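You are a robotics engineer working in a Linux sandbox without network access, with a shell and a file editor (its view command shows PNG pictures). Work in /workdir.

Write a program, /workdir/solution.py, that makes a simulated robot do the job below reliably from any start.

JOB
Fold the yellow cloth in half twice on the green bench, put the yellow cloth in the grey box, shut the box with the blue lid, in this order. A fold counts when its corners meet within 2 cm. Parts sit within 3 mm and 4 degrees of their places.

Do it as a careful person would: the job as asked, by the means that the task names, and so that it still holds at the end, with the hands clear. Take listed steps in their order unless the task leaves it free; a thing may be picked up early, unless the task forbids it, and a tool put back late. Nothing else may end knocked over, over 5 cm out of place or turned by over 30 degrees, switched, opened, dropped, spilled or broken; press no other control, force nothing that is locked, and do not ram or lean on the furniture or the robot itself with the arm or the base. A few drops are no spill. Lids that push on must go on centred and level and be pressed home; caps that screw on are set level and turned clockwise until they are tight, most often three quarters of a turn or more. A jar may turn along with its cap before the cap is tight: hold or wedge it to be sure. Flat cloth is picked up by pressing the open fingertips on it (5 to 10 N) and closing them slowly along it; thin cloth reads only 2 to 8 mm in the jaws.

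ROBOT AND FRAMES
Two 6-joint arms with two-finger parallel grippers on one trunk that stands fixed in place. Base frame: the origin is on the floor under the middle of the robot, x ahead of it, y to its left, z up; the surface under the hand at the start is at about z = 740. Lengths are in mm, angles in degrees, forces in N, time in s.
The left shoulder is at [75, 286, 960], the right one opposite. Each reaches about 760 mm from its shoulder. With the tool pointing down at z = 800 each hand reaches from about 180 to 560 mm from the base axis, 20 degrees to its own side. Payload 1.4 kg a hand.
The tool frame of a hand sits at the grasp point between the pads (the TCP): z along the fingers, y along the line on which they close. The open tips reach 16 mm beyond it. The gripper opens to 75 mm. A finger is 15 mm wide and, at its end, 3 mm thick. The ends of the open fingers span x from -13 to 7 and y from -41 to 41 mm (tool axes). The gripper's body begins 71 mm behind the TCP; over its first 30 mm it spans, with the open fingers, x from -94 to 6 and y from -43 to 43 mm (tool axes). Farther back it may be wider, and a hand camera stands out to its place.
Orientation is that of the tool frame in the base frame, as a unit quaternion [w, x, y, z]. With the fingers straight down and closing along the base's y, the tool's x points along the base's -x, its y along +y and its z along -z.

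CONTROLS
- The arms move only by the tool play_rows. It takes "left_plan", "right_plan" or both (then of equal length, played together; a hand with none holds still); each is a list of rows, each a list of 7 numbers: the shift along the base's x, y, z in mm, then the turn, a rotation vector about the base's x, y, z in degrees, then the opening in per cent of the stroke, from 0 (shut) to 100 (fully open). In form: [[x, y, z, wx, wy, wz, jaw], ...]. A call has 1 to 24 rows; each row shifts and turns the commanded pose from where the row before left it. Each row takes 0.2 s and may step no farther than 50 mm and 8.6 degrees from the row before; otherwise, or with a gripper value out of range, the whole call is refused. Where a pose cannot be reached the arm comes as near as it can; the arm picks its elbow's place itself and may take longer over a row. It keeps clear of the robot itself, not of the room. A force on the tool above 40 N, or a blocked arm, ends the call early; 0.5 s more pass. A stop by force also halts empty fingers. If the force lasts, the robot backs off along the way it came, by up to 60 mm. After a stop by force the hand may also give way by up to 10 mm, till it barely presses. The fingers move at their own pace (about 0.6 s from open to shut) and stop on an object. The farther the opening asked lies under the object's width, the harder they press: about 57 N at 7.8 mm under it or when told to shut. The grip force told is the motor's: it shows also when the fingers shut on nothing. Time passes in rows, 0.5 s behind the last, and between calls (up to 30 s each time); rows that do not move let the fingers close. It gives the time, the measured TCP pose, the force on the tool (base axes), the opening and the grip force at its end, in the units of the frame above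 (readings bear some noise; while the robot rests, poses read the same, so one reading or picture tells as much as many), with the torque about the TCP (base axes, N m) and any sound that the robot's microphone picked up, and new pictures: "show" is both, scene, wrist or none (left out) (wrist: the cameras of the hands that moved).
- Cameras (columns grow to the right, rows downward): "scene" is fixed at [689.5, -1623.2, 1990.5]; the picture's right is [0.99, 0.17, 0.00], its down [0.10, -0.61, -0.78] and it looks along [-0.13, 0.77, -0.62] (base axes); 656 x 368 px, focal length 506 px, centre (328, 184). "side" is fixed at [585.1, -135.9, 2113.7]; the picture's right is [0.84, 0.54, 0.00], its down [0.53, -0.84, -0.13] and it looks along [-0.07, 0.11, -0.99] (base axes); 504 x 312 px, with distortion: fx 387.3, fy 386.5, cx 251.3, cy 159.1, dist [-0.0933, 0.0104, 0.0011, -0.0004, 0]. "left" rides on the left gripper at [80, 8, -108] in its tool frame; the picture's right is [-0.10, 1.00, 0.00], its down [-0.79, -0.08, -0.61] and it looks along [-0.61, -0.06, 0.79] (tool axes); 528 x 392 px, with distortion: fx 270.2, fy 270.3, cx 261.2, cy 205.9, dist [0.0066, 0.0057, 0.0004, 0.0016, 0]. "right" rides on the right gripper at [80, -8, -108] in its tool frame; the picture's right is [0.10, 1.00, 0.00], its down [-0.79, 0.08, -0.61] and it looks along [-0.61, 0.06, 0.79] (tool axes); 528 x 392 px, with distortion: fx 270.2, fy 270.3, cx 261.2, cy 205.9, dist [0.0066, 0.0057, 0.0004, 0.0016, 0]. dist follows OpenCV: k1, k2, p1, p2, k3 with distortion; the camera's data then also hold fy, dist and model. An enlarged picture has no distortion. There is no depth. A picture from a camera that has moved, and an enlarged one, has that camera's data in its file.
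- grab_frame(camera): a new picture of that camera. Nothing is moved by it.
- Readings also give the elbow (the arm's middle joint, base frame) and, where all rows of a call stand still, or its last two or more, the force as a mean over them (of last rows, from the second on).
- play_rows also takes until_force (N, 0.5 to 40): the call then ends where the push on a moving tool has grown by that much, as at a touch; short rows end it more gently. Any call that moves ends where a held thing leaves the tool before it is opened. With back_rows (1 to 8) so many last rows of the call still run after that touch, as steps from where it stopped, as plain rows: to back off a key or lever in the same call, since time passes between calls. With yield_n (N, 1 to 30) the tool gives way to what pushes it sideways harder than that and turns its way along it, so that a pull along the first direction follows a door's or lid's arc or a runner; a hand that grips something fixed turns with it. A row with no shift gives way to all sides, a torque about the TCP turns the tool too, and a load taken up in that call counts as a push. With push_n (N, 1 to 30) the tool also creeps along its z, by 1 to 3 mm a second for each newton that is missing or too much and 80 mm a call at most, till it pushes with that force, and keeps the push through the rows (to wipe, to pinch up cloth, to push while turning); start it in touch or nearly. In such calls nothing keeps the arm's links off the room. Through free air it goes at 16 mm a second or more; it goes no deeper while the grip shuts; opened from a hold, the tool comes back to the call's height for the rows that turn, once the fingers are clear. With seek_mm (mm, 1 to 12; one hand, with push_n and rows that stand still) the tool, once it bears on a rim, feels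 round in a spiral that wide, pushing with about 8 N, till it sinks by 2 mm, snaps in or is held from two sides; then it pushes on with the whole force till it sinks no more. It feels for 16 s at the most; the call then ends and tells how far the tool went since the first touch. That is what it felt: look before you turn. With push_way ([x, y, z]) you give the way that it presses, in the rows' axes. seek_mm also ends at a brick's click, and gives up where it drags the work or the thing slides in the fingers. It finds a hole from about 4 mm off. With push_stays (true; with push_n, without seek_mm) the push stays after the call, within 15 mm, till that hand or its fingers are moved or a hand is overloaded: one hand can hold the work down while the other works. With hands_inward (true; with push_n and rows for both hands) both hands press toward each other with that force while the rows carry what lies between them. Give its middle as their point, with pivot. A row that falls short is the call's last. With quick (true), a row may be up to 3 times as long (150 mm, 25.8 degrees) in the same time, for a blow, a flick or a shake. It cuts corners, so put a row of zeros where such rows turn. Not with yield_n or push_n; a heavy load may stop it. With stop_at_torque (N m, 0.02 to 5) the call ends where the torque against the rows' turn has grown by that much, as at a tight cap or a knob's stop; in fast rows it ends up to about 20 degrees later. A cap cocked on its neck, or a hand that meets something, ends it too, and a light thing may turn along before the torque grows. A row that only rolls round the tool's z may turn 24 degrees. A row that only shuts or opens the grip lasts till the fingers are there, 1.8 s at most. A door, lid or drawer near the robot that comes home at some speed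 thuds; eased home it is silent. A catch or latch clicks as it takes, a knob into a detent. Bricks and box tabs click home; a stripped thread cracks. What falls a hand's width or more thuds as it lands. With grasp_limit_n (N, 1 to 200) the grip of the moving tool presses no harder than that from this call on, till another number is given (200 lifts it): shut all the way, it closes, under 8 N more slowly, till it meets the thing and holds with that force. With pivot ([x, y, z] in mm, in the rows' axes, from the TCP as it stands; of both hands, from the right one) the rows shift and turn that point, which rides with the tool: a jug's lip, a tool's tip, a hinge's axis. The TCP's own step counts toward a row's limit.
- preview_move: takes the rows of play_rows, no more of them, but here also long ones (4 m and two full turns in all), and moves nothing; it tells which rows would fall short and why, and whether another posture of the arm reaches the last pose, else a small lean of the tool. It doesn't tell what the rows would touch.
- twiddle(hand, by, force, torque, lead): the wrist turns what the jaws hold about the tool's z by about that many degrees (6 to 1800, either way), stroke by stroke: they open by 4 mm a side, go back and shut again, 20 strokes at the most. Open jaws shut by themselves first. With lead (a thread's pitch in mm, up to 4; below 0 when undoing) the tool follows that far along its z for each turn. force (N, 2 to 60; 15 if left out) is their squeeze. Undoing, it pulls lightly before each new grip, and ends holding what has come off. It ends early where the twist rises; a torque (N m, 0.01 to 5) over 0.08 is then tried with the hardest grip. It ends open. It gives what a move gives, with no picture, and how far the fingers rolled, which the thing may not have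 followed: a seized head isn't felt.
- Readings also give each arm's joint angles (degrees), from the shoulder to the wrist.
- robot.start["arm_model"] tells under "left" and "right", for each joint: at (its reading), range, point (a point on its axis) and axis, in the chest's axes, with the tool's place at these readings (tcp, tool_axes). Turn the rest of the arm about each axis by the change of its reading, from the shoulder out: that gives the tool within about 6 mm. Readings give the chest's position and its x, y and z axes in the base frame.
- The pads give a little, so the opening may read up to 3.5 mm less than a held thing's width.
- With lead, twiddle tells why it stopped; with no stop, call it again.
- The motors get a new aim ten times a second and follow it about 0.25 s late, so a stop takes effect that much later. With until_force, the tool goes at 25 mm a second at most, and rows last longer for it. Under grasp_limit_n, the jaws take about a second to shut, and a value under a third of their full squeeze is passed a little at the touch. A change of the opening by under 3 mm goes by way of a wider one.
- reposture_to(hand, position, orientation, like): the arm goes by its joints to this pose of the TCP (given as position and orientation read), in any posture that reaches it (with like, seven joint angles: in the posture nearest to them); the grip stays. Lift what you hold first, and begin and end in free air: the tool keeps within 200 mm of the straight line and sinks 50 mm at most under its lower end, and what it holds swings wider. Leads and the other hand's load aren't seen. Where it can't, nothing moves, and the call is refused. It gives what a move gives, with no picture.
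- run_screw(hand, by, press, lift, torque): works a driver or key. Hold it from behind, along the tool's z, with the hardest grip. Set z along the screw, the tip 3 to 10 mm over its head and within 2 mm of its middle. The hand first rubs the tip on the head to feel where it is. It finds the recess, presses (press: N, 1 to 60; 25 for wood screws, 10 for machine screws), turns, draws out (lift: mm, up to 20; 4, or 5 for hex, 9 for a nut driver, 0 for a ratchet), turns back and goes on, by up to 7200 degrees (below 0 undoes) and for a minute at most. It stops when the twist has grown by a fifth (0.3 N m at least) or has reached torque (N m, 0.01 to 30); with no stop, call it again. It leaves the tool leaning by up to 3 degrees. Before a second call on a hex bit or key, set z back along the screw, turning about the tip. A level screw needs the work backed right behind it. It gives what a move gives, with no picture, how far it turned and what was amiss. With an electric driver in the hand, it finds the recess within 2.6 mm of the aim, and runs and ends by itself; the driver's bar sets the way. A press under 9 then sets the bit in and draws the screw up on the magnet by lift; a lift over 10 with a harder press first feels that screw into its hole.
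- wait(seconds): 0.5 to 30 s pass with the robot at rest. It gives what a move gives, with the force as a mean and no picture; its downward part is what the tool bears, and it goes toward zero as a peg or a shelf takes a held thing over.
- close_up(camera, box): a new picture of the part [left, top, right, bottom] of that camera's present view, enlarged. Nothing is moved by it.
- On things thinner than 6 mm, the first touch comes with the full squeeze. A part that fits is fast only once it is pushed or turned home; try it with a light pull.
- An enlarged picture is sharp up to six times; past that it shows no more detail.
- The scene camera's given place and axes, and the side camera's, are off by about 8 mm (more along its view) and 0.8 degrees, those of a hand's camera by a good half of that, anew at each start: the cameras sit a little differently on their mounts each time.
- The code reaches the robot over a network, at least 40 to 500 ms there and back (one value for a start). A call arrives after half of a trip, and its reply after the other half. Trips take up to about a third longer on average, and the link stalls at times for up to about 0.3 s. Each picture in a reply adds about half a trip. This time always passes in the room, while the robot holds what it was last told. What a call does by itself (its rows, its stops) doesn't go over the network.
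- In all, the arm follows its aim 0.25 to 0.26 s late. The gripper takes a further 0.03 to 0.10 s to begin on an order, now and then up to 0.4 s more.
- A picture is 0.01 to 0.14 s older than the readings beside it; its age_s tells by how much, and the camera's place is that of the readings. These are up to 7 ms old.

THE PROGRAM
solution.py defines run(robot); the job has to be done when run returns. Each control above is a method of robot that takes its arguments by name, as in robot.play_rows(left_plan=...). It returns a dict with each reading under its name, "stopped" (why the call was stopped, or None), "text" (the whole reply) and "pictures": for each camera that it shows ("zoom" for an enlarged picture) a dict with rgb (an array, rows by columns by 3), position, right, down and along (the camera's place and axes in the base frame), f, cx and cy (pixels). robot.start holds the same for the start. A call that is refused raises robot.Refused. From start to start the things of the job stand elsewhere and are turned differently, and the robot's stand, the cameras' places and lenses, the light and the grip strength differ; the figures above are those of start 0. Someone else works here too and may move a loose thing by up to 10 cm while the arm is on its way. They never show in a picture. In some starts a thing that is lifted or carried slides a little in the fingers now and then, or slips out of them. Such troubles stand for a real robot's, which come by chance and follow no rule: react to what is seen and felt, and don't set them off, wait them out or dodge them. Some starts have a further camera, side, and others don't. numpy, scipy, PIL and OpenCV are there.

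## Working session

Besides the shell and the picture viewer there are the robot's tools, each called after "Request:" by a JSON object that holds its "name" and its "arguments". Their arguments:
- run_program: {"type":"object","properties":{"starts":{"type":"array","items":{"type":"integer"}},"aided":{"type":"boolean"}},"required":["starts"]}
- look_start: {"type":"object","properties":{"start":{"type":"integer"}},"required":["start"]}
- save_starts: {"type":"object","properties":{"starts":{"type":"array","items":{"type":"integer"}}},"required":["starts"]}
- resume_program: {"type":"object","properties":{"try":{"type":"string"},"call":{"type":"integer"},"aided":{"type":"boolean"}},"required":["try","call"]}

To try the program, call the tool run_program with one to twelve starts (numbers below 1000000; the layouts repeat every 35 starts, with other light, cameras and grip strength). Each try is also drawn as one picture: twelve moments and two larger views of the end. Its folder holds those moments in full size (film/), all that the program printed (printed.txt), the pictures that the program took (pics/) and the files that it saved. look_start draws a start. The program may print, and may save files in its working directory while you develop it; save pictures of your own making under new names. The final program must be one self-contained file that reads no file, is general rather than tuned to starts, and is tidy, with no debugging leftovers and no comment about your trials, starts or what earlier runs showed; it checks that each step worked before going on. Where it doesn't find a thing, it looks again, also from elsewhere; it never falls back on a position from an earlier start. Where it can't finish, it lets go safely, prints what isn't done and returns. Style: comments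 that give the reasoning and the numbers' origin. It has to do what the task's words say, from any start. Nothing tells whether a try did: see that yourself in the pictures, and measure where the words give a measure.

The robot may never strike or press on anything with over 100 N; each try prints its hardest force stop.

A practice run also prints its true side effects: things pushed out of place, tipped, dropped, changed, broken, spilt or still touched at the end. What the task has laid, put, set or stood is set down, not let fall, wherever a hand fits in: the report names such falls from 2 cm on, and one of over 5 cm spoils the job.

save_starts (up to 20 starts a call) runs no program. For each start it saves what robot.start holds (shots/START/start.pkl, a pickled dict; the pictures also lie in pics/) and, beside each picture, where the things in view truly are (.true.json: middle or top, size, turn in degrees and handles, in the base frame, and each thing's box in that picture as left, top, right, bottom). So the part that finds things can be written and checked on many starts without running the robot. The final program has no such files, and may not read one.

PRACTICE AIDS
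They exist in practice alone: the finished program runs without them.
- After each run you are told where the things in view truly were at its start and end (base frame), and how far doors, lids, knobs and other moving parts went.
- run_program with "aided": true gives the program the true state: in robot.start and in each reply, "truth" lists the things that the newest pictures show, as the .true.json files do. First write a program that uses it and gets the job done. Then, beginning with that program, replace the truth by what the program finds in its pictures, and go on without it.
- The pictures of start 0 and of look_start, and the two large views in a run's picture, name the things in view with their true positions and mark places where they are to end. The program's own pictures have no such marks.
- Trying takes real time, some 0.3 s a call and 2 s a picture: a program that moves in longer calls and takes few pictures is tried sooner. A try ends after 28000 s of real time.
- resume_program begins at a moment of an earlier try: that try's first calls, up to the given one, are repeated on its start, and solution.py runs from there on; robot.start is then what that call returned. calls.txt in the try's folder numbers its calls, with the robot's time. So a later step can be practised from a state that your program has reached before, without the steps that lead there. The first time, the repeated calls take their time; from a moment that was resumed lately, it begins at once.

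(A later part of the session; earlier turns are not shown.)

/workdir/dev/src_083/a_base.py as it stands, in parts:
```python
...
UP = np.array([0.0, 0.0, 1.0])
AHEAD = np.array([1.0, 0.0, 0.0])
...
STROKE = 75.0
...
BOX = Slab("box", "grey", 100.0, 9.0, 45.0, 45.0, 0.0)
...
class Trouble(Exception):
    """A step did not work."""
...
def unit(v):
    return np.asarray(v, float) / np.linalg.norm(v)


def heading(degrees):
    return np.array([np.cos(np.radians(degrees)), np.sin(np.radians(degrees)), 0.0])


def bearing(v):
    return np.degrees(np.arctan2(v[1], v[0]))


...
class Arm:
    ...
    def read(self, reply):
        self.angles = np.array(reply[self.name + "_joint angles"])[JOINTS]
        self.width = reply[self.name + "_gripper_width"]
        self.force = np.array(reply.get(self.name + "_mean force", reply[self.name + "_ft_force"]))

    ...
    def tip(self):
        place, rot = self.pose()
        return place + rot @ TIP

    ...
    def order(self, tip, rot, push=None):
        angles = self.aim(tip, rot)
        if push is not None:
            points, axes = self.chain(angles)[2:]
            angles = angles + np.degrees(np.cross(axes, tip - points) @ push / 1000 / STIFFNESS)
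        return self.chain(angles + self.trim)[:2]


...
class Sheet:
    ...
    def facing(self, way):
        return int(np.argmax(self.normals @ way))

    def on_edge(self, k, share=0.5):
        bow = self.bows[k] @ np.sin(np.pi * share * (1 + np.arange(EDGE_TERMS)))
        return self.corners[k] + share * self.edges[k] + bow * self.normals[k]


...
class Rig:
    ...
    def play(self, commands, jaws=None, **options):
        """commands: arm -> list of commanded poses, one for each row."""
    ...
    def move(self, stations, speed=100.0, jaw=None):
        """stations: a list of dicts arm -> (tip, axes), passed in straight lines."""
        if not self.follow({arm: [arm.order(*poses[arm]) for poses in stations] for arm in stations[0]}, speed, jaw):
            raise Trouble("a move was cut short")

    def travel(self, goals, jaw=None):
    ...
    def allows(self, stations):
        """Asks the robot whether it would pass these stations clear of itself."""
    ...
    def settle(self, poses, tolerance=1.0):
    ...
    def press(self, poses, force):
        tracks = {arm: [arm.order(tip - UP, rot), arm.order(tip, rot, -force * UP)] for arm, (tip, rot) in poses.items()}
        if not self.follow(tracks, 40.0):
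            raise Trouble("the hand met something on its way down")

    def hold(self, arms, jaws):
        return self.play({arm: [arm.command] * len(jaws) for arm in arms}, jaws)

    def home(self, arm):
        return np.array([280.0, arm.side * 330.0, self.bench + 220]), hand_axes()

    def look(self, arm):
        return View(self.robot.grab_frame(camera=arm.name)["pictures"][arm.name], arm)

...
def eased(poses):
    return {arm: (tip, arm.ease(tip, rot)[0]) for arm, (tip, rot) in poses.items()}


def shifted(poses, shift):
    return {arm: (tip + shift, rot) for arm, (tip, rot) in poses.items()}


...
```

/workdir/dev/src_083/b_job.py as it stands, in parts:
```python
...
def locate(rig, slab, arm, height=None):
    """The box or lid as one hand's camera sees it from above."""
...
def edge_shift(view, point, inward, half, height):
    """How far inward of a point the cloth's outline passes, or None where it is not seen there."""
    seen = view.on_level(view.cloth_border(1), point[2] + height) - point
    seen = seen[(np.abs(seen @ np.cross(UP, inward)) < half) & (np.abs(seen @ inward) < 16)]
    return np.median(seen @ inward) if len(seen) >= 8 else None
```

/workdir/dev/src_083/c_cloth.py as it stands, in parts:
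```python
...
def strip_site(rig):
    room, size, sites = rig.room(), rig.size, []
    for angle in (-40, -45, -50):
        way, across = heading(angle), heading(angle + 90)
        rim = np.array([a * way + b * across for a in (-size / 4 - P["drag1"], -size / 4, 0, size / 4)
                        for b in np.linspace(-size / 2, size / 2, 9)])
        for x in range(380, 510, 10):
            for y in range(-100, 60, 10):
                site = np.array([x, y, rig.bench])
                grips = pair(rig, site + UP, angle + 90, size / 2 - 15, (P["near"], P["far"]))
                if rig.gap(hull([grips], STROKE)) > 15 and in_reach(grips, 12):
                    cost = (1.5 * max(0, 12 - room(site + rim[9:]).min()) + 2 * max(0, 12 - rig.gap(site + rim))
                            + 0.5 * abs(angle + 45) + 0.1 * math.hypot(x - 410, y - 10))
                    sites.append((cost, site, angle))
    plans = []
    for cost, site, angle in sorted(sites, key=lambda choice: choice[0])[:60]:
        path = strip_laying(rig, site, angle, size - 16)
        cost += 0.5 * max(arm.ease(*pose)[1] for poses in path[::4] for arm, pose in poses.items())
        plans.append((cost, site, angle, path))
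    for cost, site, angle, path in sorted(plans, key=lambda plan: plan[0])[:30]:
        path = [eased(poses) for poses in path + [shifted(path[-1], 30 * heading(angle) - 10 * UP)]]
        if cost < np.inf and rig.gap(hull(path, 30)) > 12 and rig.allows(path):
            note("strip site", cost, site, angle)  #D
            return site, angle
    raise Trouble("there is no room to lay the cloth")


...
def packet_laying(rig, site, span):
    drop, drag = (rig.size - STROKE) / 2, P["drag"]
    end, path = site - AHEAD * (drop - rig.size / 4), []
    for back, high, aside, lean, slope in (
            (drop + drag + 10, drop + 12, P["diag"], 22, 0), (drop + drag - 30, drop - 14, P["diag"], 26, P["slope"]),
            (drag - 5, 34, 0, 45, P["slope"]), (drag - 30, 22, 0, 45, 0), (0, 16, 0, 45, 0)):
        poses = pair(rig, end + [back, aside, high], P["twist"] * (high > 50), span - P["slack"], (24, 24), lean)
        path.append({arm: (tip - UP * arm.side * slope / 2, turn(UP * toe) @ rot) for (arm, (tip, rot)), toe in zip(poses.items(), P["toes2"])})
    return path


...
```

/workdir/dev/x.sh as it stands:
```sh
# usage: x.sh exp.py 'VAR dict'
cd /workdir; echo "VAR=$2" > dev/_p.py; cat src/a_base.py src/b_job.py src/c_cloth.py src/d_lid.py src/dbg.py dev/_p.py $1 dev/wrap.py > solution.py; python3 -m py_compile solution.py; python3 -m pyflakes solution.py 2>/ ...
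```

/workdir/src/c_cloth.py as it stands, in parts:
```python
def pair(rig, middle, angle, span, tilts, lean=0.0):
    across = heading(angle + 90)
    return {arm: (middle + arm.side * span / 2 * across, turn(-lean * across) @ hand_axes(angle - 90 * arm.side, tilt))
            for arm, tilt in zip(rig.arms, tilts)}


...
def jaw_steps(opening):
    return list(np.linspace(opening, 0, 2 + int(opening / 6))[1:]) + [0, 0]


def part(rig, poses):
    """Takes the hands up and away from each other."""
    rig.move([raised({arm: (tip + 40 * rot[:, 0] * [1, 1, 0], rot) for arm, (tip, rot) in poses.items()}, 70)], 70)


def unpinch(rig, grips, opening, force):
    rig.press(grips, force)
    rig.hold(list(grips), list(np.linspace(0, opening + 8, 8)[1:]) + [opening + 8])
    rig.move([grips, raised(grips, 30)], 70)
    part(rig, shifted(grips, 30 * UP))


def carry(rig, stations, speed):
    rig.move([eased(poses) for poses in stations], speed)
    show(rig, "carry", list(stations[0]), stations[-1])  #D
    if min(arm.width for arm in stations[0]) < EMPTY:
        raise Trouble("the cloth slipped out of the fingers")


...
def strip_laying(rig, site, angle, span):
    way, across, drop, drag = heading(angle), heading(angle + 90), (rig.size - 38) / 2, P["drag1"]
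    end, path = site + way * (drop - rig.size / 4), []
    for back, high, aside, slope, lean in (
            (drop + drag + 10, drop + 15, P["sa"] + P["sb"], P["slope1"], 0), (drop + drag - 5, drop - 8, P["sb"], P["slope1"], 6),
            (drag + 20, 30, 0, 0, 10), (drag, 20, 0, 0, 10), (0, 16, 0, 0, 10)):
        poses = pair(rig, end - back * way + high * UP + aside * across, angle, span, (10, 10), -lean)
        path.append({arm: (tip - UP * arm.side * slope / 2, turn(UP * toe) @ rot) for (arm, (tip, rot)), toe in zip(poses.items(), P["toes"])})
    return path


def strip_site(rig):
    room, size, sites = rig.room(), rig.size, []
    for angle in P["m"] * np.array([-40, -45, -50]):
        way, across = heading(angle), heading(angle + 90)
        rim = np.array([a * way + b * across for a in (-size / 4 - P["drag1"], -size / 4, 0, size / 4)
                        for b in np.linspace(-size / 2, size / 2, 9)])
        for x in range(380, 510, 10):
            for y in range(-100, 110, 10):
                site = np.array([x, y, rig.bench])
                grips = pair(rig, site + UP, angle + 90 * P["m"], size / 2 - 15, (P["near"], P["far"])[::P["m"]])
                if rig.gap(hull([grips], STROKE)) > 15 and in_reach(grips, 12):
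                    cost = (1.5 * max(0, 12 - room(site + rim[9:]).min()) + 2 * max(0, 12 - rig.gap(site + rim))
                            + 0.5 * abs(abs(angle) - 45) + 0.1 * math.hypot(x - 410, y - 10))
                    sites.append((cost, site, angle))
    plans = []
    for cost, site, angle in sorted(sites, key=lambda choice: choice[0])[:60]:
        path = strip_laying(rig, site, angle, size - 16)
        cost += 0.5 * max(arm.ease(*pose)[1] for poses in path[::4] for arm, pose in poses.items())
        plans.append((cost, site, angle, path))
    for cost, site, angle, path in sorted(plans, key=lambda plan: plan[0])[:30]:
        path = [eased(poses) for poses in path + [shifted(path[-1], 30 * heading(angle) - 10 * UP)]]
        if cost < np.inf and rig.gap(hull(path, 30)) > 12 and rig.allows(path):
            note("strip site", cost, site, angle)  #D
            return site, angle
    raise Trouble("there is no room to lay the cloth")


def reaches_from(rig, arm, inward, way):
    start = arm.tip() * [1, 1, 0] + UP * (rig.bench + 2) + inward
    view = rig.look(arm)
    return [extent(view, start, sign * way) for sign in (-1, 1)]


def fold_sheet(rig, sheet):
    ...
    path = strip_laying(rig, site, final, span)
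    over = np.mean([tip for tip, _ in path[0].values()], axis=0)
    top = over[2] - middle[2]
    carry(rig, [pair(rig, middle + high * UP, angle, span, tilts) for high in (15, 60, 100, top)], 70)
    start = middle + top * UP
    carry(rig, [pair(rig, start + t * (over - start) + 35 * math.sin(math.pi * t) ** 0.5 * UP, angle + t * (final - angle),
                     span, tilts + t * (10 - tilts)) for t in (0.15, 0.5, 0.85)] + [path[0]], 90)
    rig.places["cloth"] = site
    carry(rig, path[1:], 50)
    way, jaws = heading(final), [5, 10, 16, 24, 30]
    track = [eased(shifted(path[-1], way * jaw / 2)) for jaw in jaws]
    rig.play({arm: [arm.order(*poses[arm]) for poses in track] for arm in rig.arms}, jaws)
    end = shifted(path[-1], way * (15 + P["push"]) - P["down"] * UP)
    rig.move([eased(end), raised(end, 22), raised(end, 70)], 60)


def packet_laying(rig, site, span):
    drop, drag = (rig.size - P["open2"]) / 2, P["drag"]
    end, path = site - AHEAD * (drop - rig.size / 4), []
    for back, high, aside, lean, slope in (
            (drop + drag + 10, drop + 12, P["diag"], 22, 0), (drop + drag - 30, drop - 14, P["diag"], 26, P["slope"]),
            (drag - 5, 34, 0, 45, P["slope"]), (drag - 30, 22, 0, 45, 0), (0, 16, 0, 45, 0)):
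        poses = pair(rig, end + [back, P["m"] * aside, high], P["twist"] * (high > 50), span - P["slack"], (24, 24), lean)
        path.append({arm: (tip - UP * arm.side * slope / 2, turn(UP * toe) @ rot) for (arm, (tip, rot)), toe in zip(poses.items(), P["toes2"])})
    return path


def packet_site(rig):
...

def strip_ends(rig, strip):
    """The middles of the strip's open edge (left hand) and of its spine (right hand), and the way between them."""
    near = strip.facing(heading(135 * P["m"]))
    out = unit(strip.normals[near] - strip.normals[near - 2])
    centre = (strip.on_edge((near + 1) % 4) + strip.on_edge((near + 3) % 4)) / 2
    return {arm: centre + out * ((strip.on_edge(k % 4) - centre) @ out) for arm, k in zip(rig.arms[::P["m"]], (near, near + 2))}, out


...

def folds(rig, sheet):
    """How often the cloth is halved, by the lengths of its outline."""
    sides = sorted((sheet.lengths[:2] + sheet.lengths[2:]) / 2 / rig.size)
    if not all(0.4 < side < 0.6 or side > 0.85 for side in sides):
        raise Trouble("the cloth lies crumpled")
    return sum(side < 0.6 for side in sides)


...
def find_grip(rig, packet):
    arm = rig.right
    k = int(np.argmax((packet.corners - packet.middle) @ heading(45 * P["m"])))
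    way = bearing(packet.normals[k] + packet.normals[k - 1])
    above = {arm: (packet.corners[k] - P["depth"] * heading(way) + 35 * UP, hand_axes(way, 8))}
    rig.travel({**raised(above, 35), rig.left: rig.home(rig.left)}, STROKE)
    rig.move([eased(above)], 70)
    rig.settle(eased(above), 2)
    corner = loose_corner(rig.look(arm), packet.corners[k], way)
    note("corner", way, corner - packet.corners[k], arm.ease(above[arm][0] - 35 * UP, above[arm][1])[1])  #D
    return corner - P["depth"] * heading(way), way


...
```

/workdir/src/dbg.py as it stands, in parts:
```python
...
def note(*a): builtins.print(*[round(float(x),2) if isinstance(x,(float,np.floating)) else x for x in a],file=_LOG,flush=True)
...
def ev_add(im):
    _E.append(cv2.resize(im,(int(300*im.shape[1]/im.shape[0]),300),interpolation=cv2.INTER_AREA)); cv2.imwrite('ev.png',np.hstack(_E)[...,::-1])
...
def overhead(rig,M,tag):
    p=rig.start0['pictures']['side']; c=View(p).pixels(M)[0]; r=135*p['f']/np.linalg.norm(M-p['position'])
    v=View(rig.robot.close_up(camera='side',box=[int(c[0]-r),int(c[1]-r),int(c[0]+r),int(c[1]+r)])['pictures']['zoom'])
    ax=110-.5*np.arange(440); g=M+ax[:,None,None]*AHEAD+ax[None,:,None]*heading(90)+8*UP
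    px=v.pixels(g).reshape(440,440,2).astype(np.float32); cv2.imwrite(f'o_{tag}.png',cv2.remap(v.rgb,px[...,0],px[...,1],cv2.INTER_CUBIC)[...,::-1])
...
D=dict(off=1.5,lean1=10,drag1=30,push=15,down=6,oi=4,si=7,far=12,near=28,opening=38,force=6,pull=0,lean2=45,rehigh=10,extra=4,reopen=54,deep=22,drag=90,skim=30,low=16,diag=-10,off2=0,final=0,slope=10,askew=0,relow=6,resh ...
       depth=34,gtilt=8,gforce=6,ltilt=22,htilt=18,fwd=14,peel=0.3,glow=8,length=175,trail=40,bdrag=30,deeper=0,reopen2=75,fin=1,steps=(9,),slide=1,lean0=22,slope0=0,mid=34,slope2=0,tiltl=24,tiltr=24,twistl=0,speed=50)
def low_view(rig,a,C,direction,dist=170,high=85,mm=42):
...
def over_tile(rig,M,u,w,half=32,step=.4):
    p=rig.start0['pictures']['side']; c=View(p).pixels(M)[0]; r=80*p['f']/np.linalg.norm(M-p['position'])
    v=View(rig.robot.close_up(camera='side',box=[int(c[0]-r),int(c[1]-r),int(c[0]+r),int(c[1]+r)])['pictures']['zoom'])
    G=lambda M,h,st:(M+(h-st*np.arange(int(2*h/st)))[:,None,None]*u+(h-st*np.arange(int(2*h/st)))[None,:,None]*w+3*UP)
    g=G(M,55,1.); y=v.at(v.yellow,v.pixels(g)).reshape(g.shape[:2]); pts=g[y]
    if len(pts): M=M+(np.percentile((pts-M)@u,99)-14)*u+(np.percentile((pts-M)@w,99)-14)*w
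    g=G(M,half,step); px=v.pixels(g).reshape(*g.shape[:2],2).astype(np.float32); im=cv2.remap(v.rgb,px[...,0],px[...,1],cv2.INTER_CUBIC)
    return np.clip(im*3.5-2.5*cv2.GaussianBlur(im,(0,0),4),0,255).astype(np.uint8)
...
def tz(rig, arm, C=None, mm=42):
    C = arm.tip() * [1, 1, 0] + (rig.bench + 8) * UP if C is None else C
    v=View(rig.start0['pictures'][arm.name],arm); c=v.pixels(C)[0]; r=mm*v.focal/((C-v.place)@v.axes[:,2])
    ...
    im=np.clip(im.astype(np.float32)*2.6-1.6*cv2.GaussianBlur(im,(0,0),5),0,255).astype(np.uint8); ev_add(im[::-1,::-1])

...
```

View /workdir/dev/m2.png

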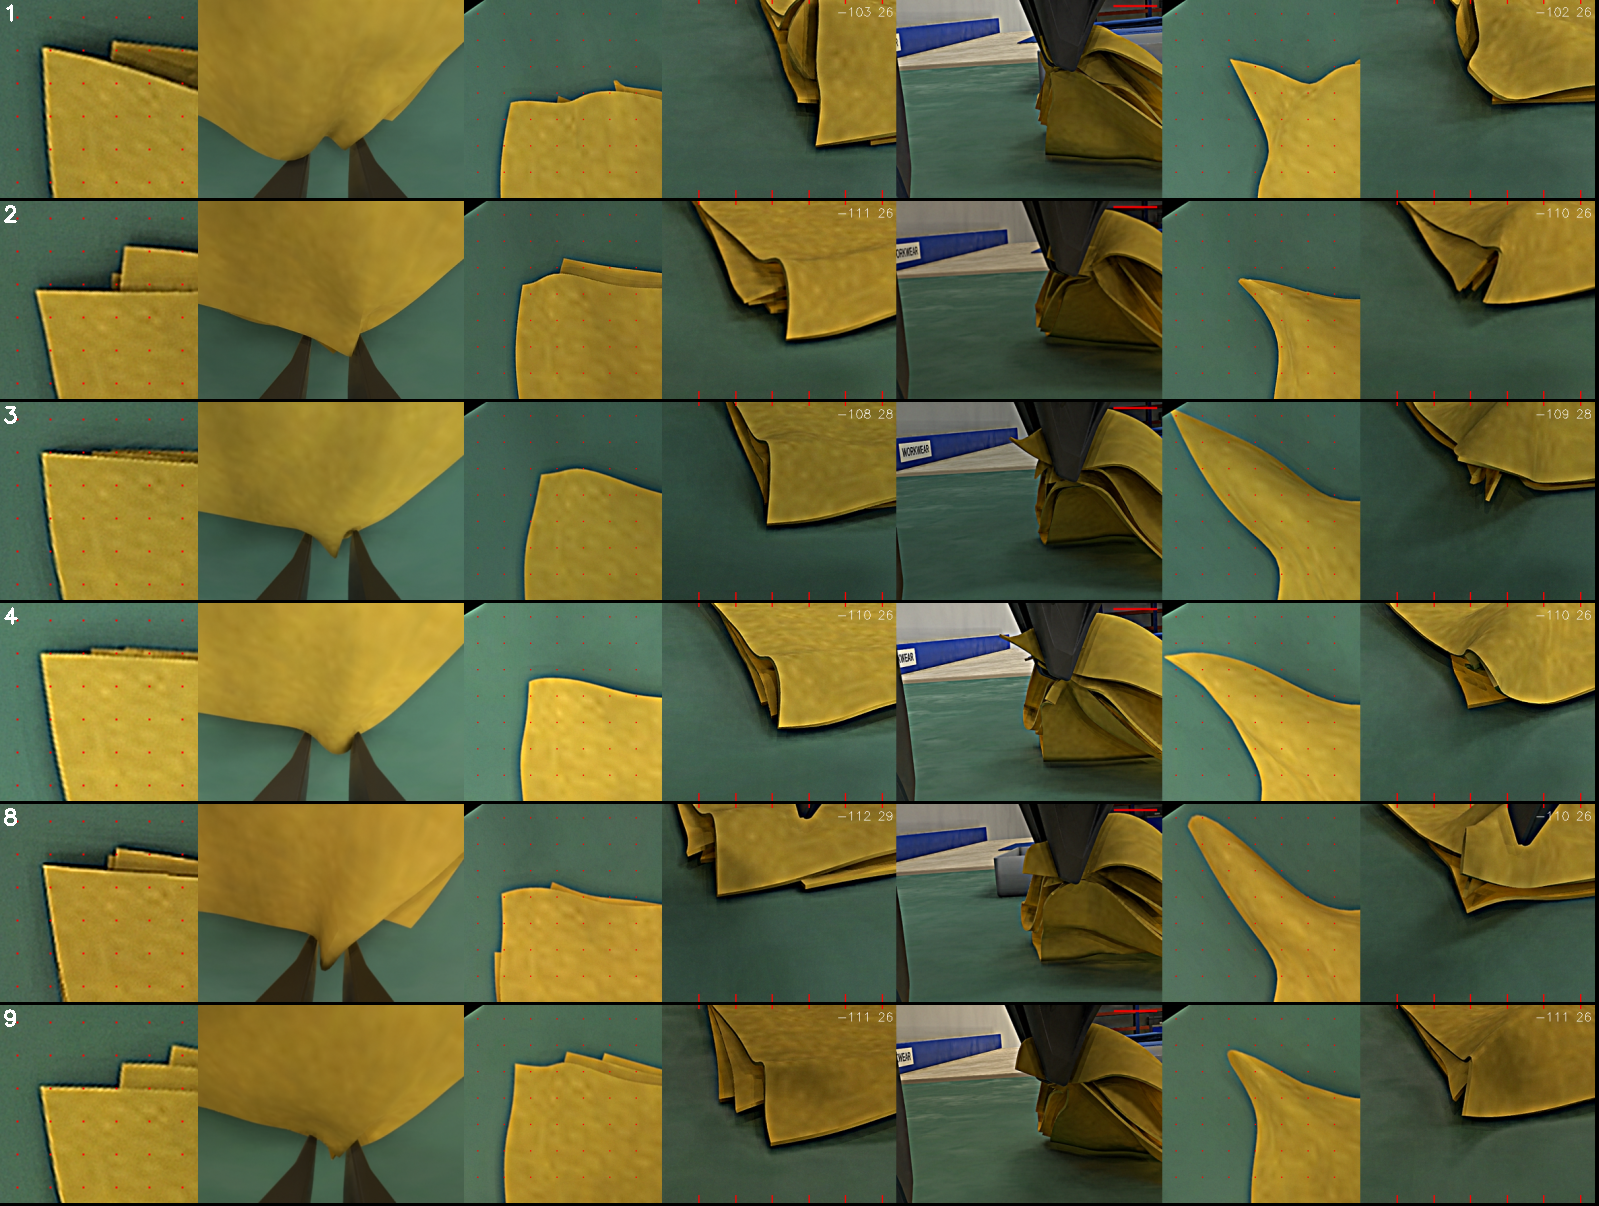

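View /workdir/dev/m.png

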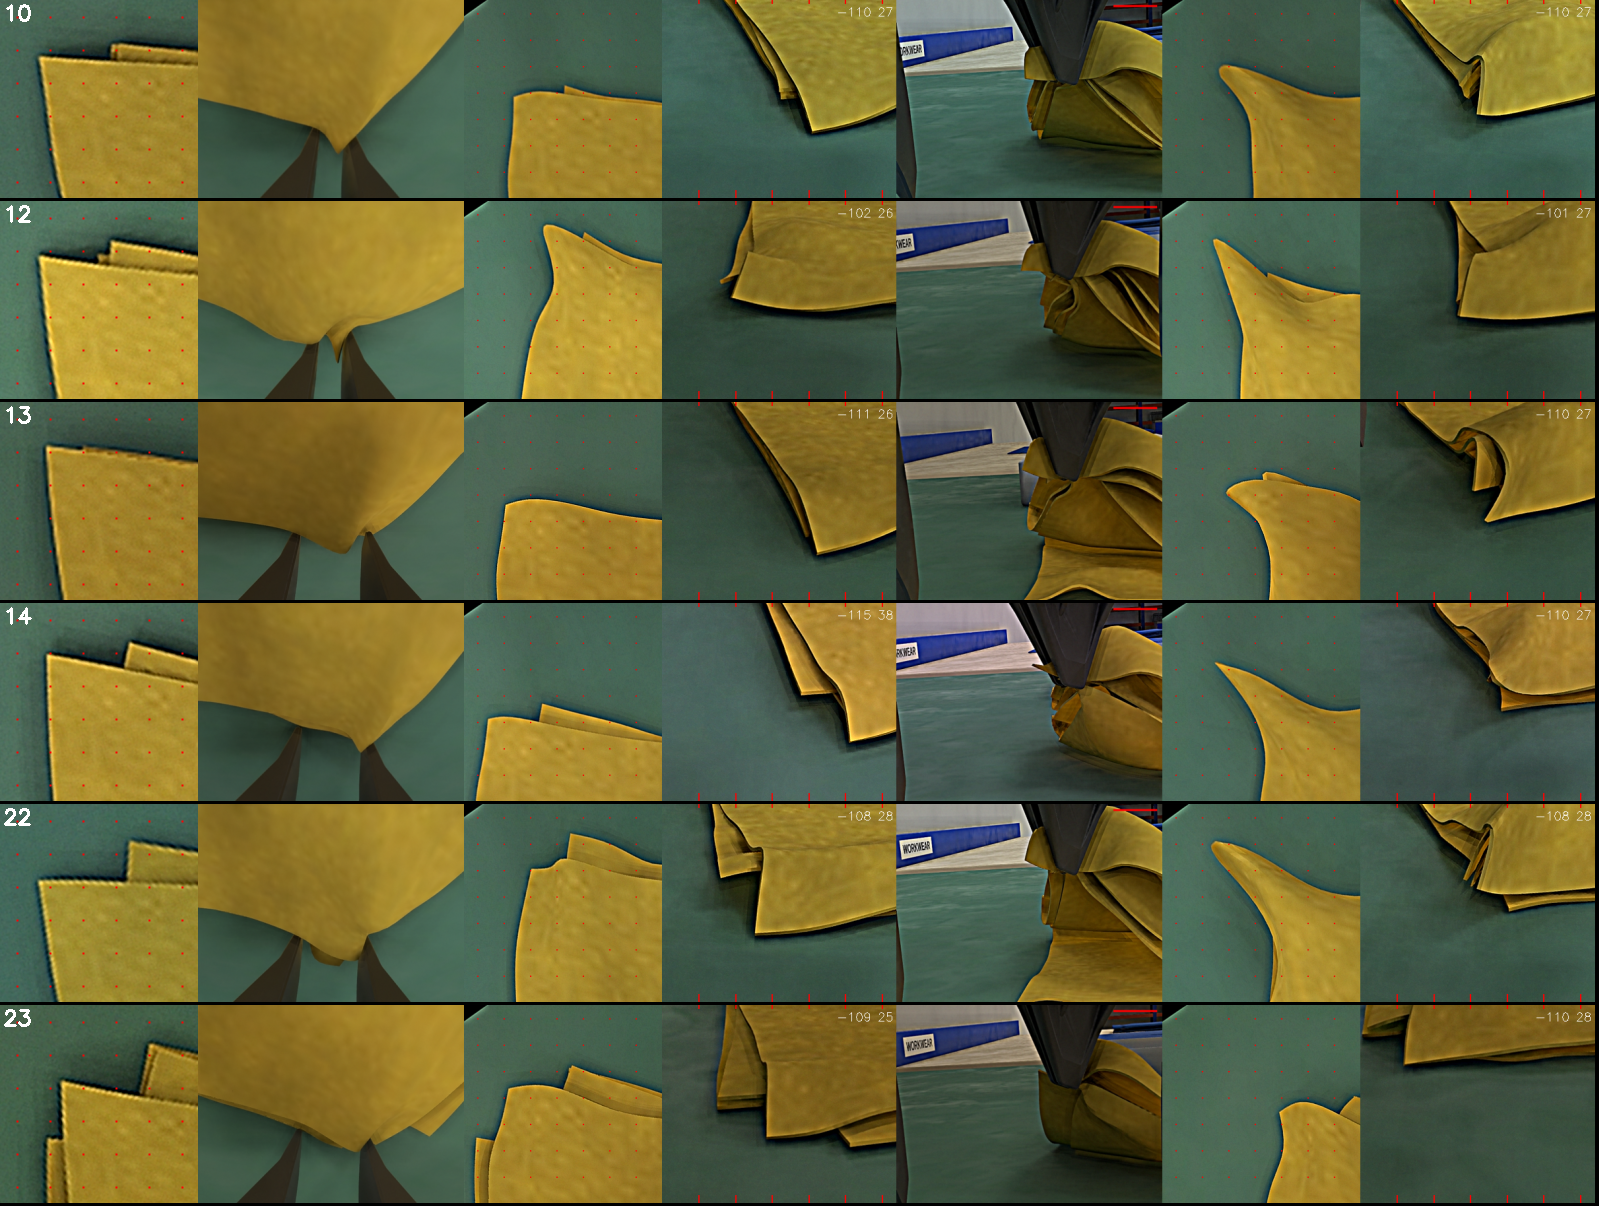

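```bash
cd /workdir && cp dev/e.py dev/e39.py && cp -r src dev/src_089 && python3 - <<'E'
import re
s=open('src/c_cloth.py').read()
def rep(a,b,n=1):
    global s
    assert s.count(a)>=1,a
    s=s.replace(a,b)
rep('''way, across, drop, drag = heading(angle), heading(angle + 90), (rig.size - 38) / 2, P["drag1"]''','''way, across, drop, drag = -heading(angle), heading(angle + 90), (rig.size - 38) / 2, P["drag1"]''')
rep('angle, span, (10, 10), -lean)','angle, span, (10, 10), lean)')
rep('for angle in P["m"] * np.array([-40, -45, -50]):\n        way, across = heading(angle), heading(angle + 90)','for angle in (-40, -45, -50):\n        way, across = -heading(angle), heading(angle + 90)')
rep('angle + 90 * P["m"], size / 2 - 15, (P["near"], P["far"])[::P["m"]])','angle + 90, size / 2 - 15, (P["near"], P["far"]))')
rep('shifted(path[-1], 30 * heading(angle) - 10 * UP)','shifted(path[-1], -30 * heading(angle) - 10 * UP)')
rep('way, jaws = heading(final), [5','way, jaws = -heading(final), [5')
rep('    carry(rig, path[1:], 50)\n    way, jaws','    carry(rig, path[1:], 50)\n    path = relays1(rig, site, final, span, path)  #D\n    way, jaws')
rep('end + [back, P["m"] * aside, high]','end + [back, aside, high]')
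a=s.index('def strip_ends'); b=s.index('def folds(')
s=s[:a]+'''def strip_ends(strip):
    """The middles of the strip's spine (left hand) and of its open edge (right hand), and the way to the left."""
    near = strip.facing(heading(135))
    across = unit(strip.normals[near] - strip.normals[near - 2])
    centre = (strip.on_edge((near + 1) % 4) + strip.on_edge((near + 3) % 4)) / 2
    return [centre + across * ((strip.on_edge(k % 4) - centre) @ across) for k in (near, near + 2)], across


def strip_grips(rig, ends, insets, high, tilts=None):
    across = unit(ends[0] - ends[1])
    a, b = ends[0] - insets[0] * across, ends[1] + insets[1] * across
    return eased(pair(rig, (a + b) / 2 + high * UP + P["along"] * np.cross(across, UP), bearing(across) - 90 + P["skew"], (a - b) @ across, tilts or (P["near"], P["far"])))


def pinch_strip(rig, ends, across):
    left, right = rig.arms
    near = strip_grips(rig, ends, (-4, -6), 26)
    rig.move([near], 80)
    rig.settle(near, 2)
    for k, arm in enumerate(rig.arms):
        inward = -arm.side * across
        shift = edge_shift(rig.look(arm), ends[k], inward, 40, 1)
        note("edge again", arm.name, shift)  #D
        if shift is None:
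            raise Trouble("the cloth has been moved")
        ends[k] = ends[k] + shift * inward
    grips = strip_grips(rig, ends, (P["si"], P["i"]), 1)
    rig.move([shifted(grips, 9 * UP)], 60)
    rig.settle(shifted(grips, 9 * UP))
    rig.press({right: grips[right]}, P["f"])
    rig.press({left: grips[left]}, P["force"])
    rig.hold([left], jaw_steps(STROKE))
    left.trim = np.zeros(6)
    span = np.linalg.norm(grips[left][0] - grips[right][0])
    slack = span - math.sqrt(span ** 2 - (STROKE / 2) ** 2 - P["h"] ** 2)
    rig.move([{left: strip_grips(rig, ends, (P["si"] + inward, P["i"]), high, (P["near"] + more, P["far"]))[left]}
              for inward, high, more in ((3, 1, 2), (slack, P["h"], 6))], 40)
    rig.hold([right], jaw_steps(STROKE))
    tz(rig, right, right.tip(), 50); note("span", span, np.linalg.norm(ends[0] - ends[1]))  #D
    right.trim = np.zeros(6)
    flaps = [length for length in reaches_from(rig, right, 20 * across, np.cross(across, UP)) if length is not None]
    note("extents", flaps, left.width, right.width)  #D
    if not (2.6 < right.width < 14 and 2.1 < left.width < 14 and max(flaps, default=0) < rig.size / 2 - P["short"]):
        unpinch(rig, grips, STROKE, P["force"])
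        raise Trouble("the fingers did not get both layers")
    rig.move([{right: grips[right]}], 40)
    return grips


def fold_strip(rig, strip):
    if rig.places["box"] is None:
        locate(rig, BOX, rig.right)
    ends, across = strip_ends(strip)
    rig.travel(strip_grips(rig, ends, (-10, -10), 70), STROKE)
    site = packet_site(rig)
    a, b = (tip for tip, _ in pinch_strip(rig, ends, across).values())
    middle, angle, span = (a + b) / 2, bearing(across) - 90, np.linalg.norm(a - b)
    path = packet_laying(rig, site, span)
    over = np.mean([tip for tip, _ in path[0].values()], axis=0)
    top = over[2] - middle[2]
    carry(rig, [pair(rig, middle + high * UP, angle, span, tilts) for high, tilts in ((30, (32, 22)), (60, (26, 26)), (100, (26, 26)), (top, (26, 26)))], 70)
    start = middle + top * UP
    carry(rig, [pair(rig, start + t * (over - start) + 25 * math.sin(math.pi * t) ** 0.5 * UP, (1 - t) * angle, span, (26, 26), t * 22)
                for t in (0.15, 0.5, 0.85)] + [path[0]], 90)
    rig.places["cloth"] = site
    carry(rig, path[1:], 50)
    rig.hold(rig.arms, [5, 10, 16, 16])
    backs, jaws = (5, 12, 20, 28, 36, 44, 50, 50), (18, 22, 28, 36, 44, 52, 56, 56)
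    track = [eased({arm: (tip - back * rot[:, 2], rot) for arm, (tip, rot) in eased(path[-1]).items()}) for back in backs]
    rig.play({arm: [arm.order(*poses[arm]) for poses in track] for arm in rig.arms}, jaws)
    part(rig, track[-1])


'''+s[b:]
rep('heading(45 * P["m"])','heading(-45)')
rep('span - P["slack"], (24, 24), lean)','span - P["slack"], (26, 26), lean)')
open('src/c_cloth.py','w').write(s)
open('src/dbg.py','a').write('''
D.update(short=12,diag=0,drag=70,i=24,sa=0,sb=0,slope1=0,toes=(0,0))
def strip_pic(rig,site,angle,tag):
    size=rig.size; w=heading(angle); al=heading(angle+90); M=site+w*size/4
    a=over_tile(rig,M+al*(size/2-10),al,w,30); b=over_tile(rig,M-al*(size/2-10),-al,w,30)
    im=np.vstack([a,b[::-1]]); cv2.putText(im,tag,(2,155),0,.45,(255,255,255),1); _N[0]+=1; cv2.imwrite(f's_{_N[0]:02d}.png',im[...,::-1]); return im
def relays1(rig,site,angle,span,path):
    if not P.get('relays1'): return path
    strip_pic(rig,site,angle,'base'); base=dict(P)
    for tag,v in list(P['relays1'].items())+[('last',{})]:
        P.update(base); P.update(v); new=strip_laying(rig,site,angle,span)
        up=[pair(rig,site-x*heading(angle)+z*UP,angle,span,(10,10)) for x,z in((20,70),(-30,130),(-70,185))]
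        if not rig.allows([eased(p) for p in up+new]): note('SKIP',v); _N[0]+=1; cv2.imwrite(f's_{_N[0]:02d}.png',np.zeros((300,150,3),np.uint8)); continue
        path=new; carry(rig,up+[path[0]],100)
        carry(rig,path[1:],50); strip_pic(rig,site,angle,tag)
    return path
def grid(im):
    for k in range(25,300,50):
        for j in range(25,300,50): im[k:k+3,j:j+3]=(255,0,0)
    return im
def ev_strip(rig,s):
    rig.travel({b:rig.home(b) for b in rig.arms}); ev_add(strip_pic(rig,s.middle,bearing(s.normals[s.facing(heading(-45))]),'free'))
def ev_corner(rig,s):
    a=rig.right; X=AHEAD; Y=heading(-90); C=max(s.corners,key=lambda p:p@(X+Y))-10*(X+Y)
    rig.travel({b:rig.home(b) for b in rig.arms})
    overhead(rig,s.middle,'e'); im=cv2.imread('o_e.png')[...,::-1]; ev_add(np.clip(im*3.-2.*cv2.GaussianBlur(im,(0,0),3),0,255).astype(np.uint8))
    ev_add(grid(over_tile(rig,C,X,Y,30,.2)[:,::-1].copy()))
    if P.get('low',1): low_view(rig,a,C,105,140,95,32); rig.travel({a:rig.home(a)})
''')
E
cat dev/sm2.py; cat > dev/e.py <<'E'
def let_go(rig): raise Done
D.update(only2=1,evs=1)
A=dict(sa=20,sb=10,slope1=-15); B=dict(sa=-20,sb=-10,slope1=15); T=dict(toes=(32,-16)); U=dict(toes=(-32,16))
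D['relays1']=dict(T=T,U=U,A=A,B=B)
E
bash dev/x.sh dev/e.py "{**{k:dict(i=16) for k in (1,2,3,4)},**{k:dict(i=23) for k in (8,9,10,12)},**{k:dict(i=30,near=34) for k in (13,14,22,23)}}"
```

```text
import glob,cv2,numpy as np,os
n=sorted(os.listdir('/workdir/runs'))[-1][:3]; R=[]
for d in sorted(glob.glob(f'/workdir/runs/{n}_*'),key=lambda d:int(d.split('start')[-1])):
    ims=[cv2.imread(f) for f in sorted(glob.glob(d+'/s_*.png'))]
    if os.path.exists(d+'/o_e.png'): o=cv2.imread(d+'/o_e.png'); ims.append(cv2.resize(np.clip(o*3.-2.*cv2.GaussianBlur(o,(0,0),3),0,255).astype(np.uint8),(150,150),interpolation=cv2.INTER_AREA))
    if ims: im=np.hstack(ims); cv2.putText(im,d.split('start')[-1],(3,14),0,.5,(255,255,255),1); R.append(im)
W=max(r.shape[1] for r in R); cv2.imwrite('/workdir/dev/m.png',np.vstack([np.pad(r,((0,2),(0,W-r.shape[1]),(0,0))) for r in R]))
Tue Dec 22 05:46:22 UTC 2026
```

Request:
{"name": "run_program", "arguments": {"starts": [1,2,3,4,8,9,10,12,13,14,22,23], "aided": true}}

```text
start 1: the program ran to its end; ended at 172 s after 99 calls; force stops 0; side effects: none; picture: runs/090_start1/film.png
truly, at the start (base frame, mm): yellow cloth middle [479.0, -72.0, 741.0]; green bench top [599.0, -50.0, 740.0], turned -90.0 degrees; box top [450.0, -370.0, 744.0], turned -90.0 degrees; blue lid middle [436.0, 246.0, 758.0], turned 1.0 degrees; grey box middle [450.0, -370.0, 762.0], turned -90.0 degrees
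truly, at the end (base frame, mm): yellow cloth middle [417.0, -59.0, 743.0]; green bench top [599.0, -50.0, 740.0], turned -90.0 degrees; box top [450.0, -370.0, 744.0], turned -90.0 degrees; blue lid middle [436.0, 246.0, 758.0], turned 1.0 degrees; grey box middle [450.0, -370.0, 762.0], turned -90.0 degrees
fold: the fingers did not get both layers

start 2: the program ran to its end; ended at 190 s after 118 calls; force stops 0; side effects: none; picture: runs/090_start2/film.png
truly, at the start (base frame, mm): yellow cloth middle [447.0, -26.0, 741.0]; green bench top [549.0, -50.0, 740.0], turned -90.0 degrees; box top [400.0, -370.0, 744.0], turned -90.0 degrees; blue lid middle [412.0, 326.0, 758.0], turned -103.0 degrees; grey box middle [400.0, -370.0, 762.0], turned -90.0 degrees
truly, at the end (base frame, mm): yellow cloth middle [448.0, -31.0, 747.0]; green bench top [549.0, -50.0, 740.0], turned -90.0 degrees; box top [400.0, -370.0, 744.0], turned -90.0 degrees; blue lid middle [412.0, 326.0, 758.0], turned -103.0 degrees; grey box middle [400.0, -370.0, 762.0], turned -90.0 degrees

start 3: the program ran to its end; ended at 188 s after 109 calls; force stops 0; side effects: none; picture: runs/090_start3/film.png
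truly, at the start (base frame, mm): yellow cloth middle [392.0, 21.0, 741.0]; green bench top [549.0, 0.0, 740.0], turned -90.0 degrees; box top [400.0, -320.0, 744.0], turned -90.0 degrees; blue lid middle [432.0, 356.0, 758.0], turned 54.0 degrees; grey box middle [400.0, -320.0, 762.0], turned -90.0 degrees
truly, at the end (base frame, mm): yellow cloth middle [402.0, 28.0, 743.0]; green bench top [549.0, 0.0, 740.0], turned -90.0 degrees; box top [400.0, -320.0, 744.0], turned -90.0 degrees; blue lid middle [432.0, 356.0, 758.0], turned 54.0 degrees; grey box middle [400.0, -320.0, 762.0], turned -90.0 degrees
fold: the fingers did not get both layers

start 4: the program ran to its end; ended at 192 s after 121 calls; force stops 0; side effects: none; picture: runs/090_start4/film.png
truly, at the start (base frame, mm): yellow cloth middle [375.0, 2.0, 741.0]; green bench top [549.0, 0.0, 740.0], turned -90.0 degrees; box top [400.0, -320.0, 744.0], turned -90.0 degrees; blue lid middle [519.0, 420.0, 758.0], turned 106.0 degrees; grey box middle [400.0, -320.0, 762.0], turned -90.0 degrees
truly, at the end (base frame, mm): yellow cloth middle [419.0, 52.0, 746.0]; green bench top [549.0, 0.0, 740.0], turned -90.0 degrees; box top [400.0, -320.0, 744.0], turned -90.0 degrees; blue lid middle [519.0, 420.0, 758.0], turned 106.0 degrees; grey box middle [400.0, -320.0, 762.0], turned -90.0 degrees

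start 8: the program ran to its end; ended at 166 s after 103 calls; force stops 0; side effects: none; picture: runs/090_start8/film.png
truly, at the start (base frame, mm): yellow cloth middle [514.0, -42.0, 741.0]; green bench top [649.0, -50.0, 740.0], turned -90.0 degrees; box top [500.0, -370.0, 744.0], turned -90.0 degrees; blue lid middle [570.0, 317.0, 758.0], turned 94.0 degrees; grey box middle [500.0, -370.0, 762.0], turned -90.0 degrees
truly, at the end (base frame, mm): yellow cloth middle [467.0, 5.0, 742.0]; green bench top [649.0, -50.0, 740.0], turned -90.0 degrees; box top [500.0, -370.0, 744.0], turned -90.0 degrees; blue lid middle [570.0, 317.0, 758.0], turned 94.0 degrees; grey box middle [500.0, -370.0, 762.0], turned -90.0 degrees
fold: the fingers did not get both layers

start 9: the program ran to its end; ended at 201 s after 118 calls; force stops 0; side effects: none; picture: runs/090_start9/film.png
truly, at the start (base frame, mm): yellow cloth middle [396.0, -46.0, 741.0]; green bench top [549.0, 0.0, 740.0], turned -90.0 degrees; box top [400.0, -320.0, 744.0], turned -90.0 degrees; blue lid middle [459.0, 301.0, 758.0], turned -161.0 degrees; grey box middle [400.0, -320.0, 762.0], turned -90.0 degrees
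truly, at the end (base frame, mm): yellow cloth middle [448.0, 7.0, 746.0]; green bench top [549.0, 0.0, 740.0], turned -90.0 degrees; box top [400.0, -320.0, 744.0], turned -90.0 degrees; blue lid middle [459.0, 301.0, 758.0], turned -161.0 degrees; grey box middle [400.0, -320.0, 762.0], turned -90.0 degrees

start 10: the program ran to its end; ended at 232 s after 123 calls; force stops 0; side effects: none; picture: runs/090_start10/film.png
truly, at the start (base frame, mm): yellow cloth middle [380.0, -56.0, 741.0]; green bench top [549.0, -50.0, 740.0], turned -90.0 degrees; box top [400.0, -370.0, 744.0], turned -90.0 degrees; blue lid middle [454.0, 301.0, 758.0], turned 178.0 degrees; grey box middle [400.0, -370.0, 762.0], turned -90.0 degrees
truly, at the end (base frame, mm): yellow cloth middle [472.0, -7.0, 746.0]; green bench top [549.0, -50.0, 740.0], turned -90.0 degrees; box top [400.0, -370.0, 744.0], turned -90.0 degrees; blue lid middle [454.0, 301.0, 758.0], turned 178.0 degrees; grey box middle [400.0, -370.0, 762.0], turned -90.0 degrees

start 12: the program ran to its end; ended at 191 s after 101 calls; force stops 0; side effects: none; picture: runs/090_start12/film.png
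truly, at the start (base frame, mm): yellow cloth middle [458.0, -19.0, 741.0]; green bench top [599.0, 0.0, 740.0], turned -90.0 degrees; box top [450.0, -320.0, 744.0], turned -90.0 degrees; blue lid middle [472.0, 371.0, 758.0], turned 111.0 degrees; grey box middle [450.0, -320.0, 762.0], turned -90.0 degrees
truly, at the end (base frame, mm): yellow cloth middle [426.0, 29.0, 743.0]; green bench top [599.0, 0.0, 740.0], turned -90.0 degrees; box top [450.0, -320.0, 744.0], turned -90.0 degrees; blue lid middle [472.0, 371.0, 758.0], turned 111.0 degrees; grey box middle [450.0, -320.0, 762.0], turned -90.0 degrees
fold: the fingers did not get both layers

start 13: the program ran to its end; ended at 211 s after 117 calls; force stops 0; side effects: none; picture: runs/090_start13/film.png
truly, at the start (base frame, mm): yellow cloth middle [426.0, -17.0, 741.0]; green bench top [599.0, 0.0, 740.0], turned -90.0 degrees; box top [450.0, -320.0, 744.0], turned -90.0 degrees; blue lid middle [504.0, 355.0, 758.0], turned 124.0 degrees; grey box middle [450.0, -320.0, 762.0], turned -90.0 degrees
truly, at the end (base frame, mm): yellow cloth middle [451.0, -7.0, 748.0]; green bench top [599.0, 0.0, 740.0], turned -90.0 degrees; box top [450.0, -320.0, 744.0], turned -90.0 degrees; blue lid middle [504.0, 355.0, 758.0], turned 124.0 degrees; grey box middle [450.0, -320.0, 762.0], turned -90.0 degrees

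start 14: the program ran to its end; ended at 198 s after 120 calls; force stops 0; side effects: none; picture: runs/090_start14/film.png
truly, at the start (base frame, mm): yellow cloth middle [416.0, -40.0, 741.0]; green bench top [549.0, -50.0, 740.0], turned -90.0 degrees; box top [400.0, -370.0, 744.0], turned -90.0 degrees; blue lid middle [440.0, 389.0, 758.0], turned -97.0 degrees; grey box middle [400.0, -370.0, 762.0], turned -90.0 degrees
truly, at the end (base frame, mm): yellow cloth middle [438.0, -25.0, 748.0]; green bench top [549.0, -50.0, 740.0], turned -90.0 degrees; box top [400.0, -370.0, 744.0], turned -90.0 degrees; blue lid middle [440.0, 389.0, 758.0], turned -97.0 degrees; grey box middle [400.0, -370.0, 762.0], turned -90.0 degrees

start 22: the program ran to its end; ended at 216 s after 121 calls; force stops 0; side effects: none; picture: runs/090_start22/film.png
truly, at the start (base frame, mm): yellow cloth middle [412.0, -37.0, 741.0]; green bench top [549.0, -50.0, 740.0], turned -90.0 degrees; box top [400.0, -370.0, 744.0], turned -90.0 degrees; blue lid middle [371.0, 266.0, 758.0], turned 139.0 degrees; grey box middle [400.0, -370.0, 762.0], turned -90.0 degrees
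truly, at the end (base frame, mm): yellow cloth middle [458.0, 3.0, 752.0]; green bench top [549.0, -50.0, 740.0], turned -90.0 degrees; box top [400.0, -370.0, 744.0], turned -90.0 degrees; blue lid middle [371.0, 266.0, 758.0], turned 139.0 degrees; grey box middle [400.0, -370.0, 762.0], turned -90.0 degrees

start 23: the program ran to its end; ended at 243 s after 125 calls; force stops 0; side effects: none; picture: runs/090_start23/film.png
truly, at the start (base frame, mm): yellow cloth middle [369.0, -37.0, 741.0]; green bench top [549.0, -50.0, 740.0], turned -90.0 degrees; box top [400.0, -370.0, 744.0], turned -90.0 degrees; blue lid middle [507.0, 324.0, 758.0], turned 144.0 degrees; grey box middle [400.0, -370.0, 762.0], turned -90.0 degrees
truly, at the end (base frame, mm): yellow cloth middle [476.0, -52.0, 746.0]; green bench top [549.0, -50.0, 740.0], turned -90.0 degrees; box top [400.0, -370.0, 744.0], turned -90.0 degrees; blue lid middle [507.0, 324.0, 758.0], turned 144.0 degrees; grey box middle [400.0, -370.0, 762.0], turned -90.0 degrees
```

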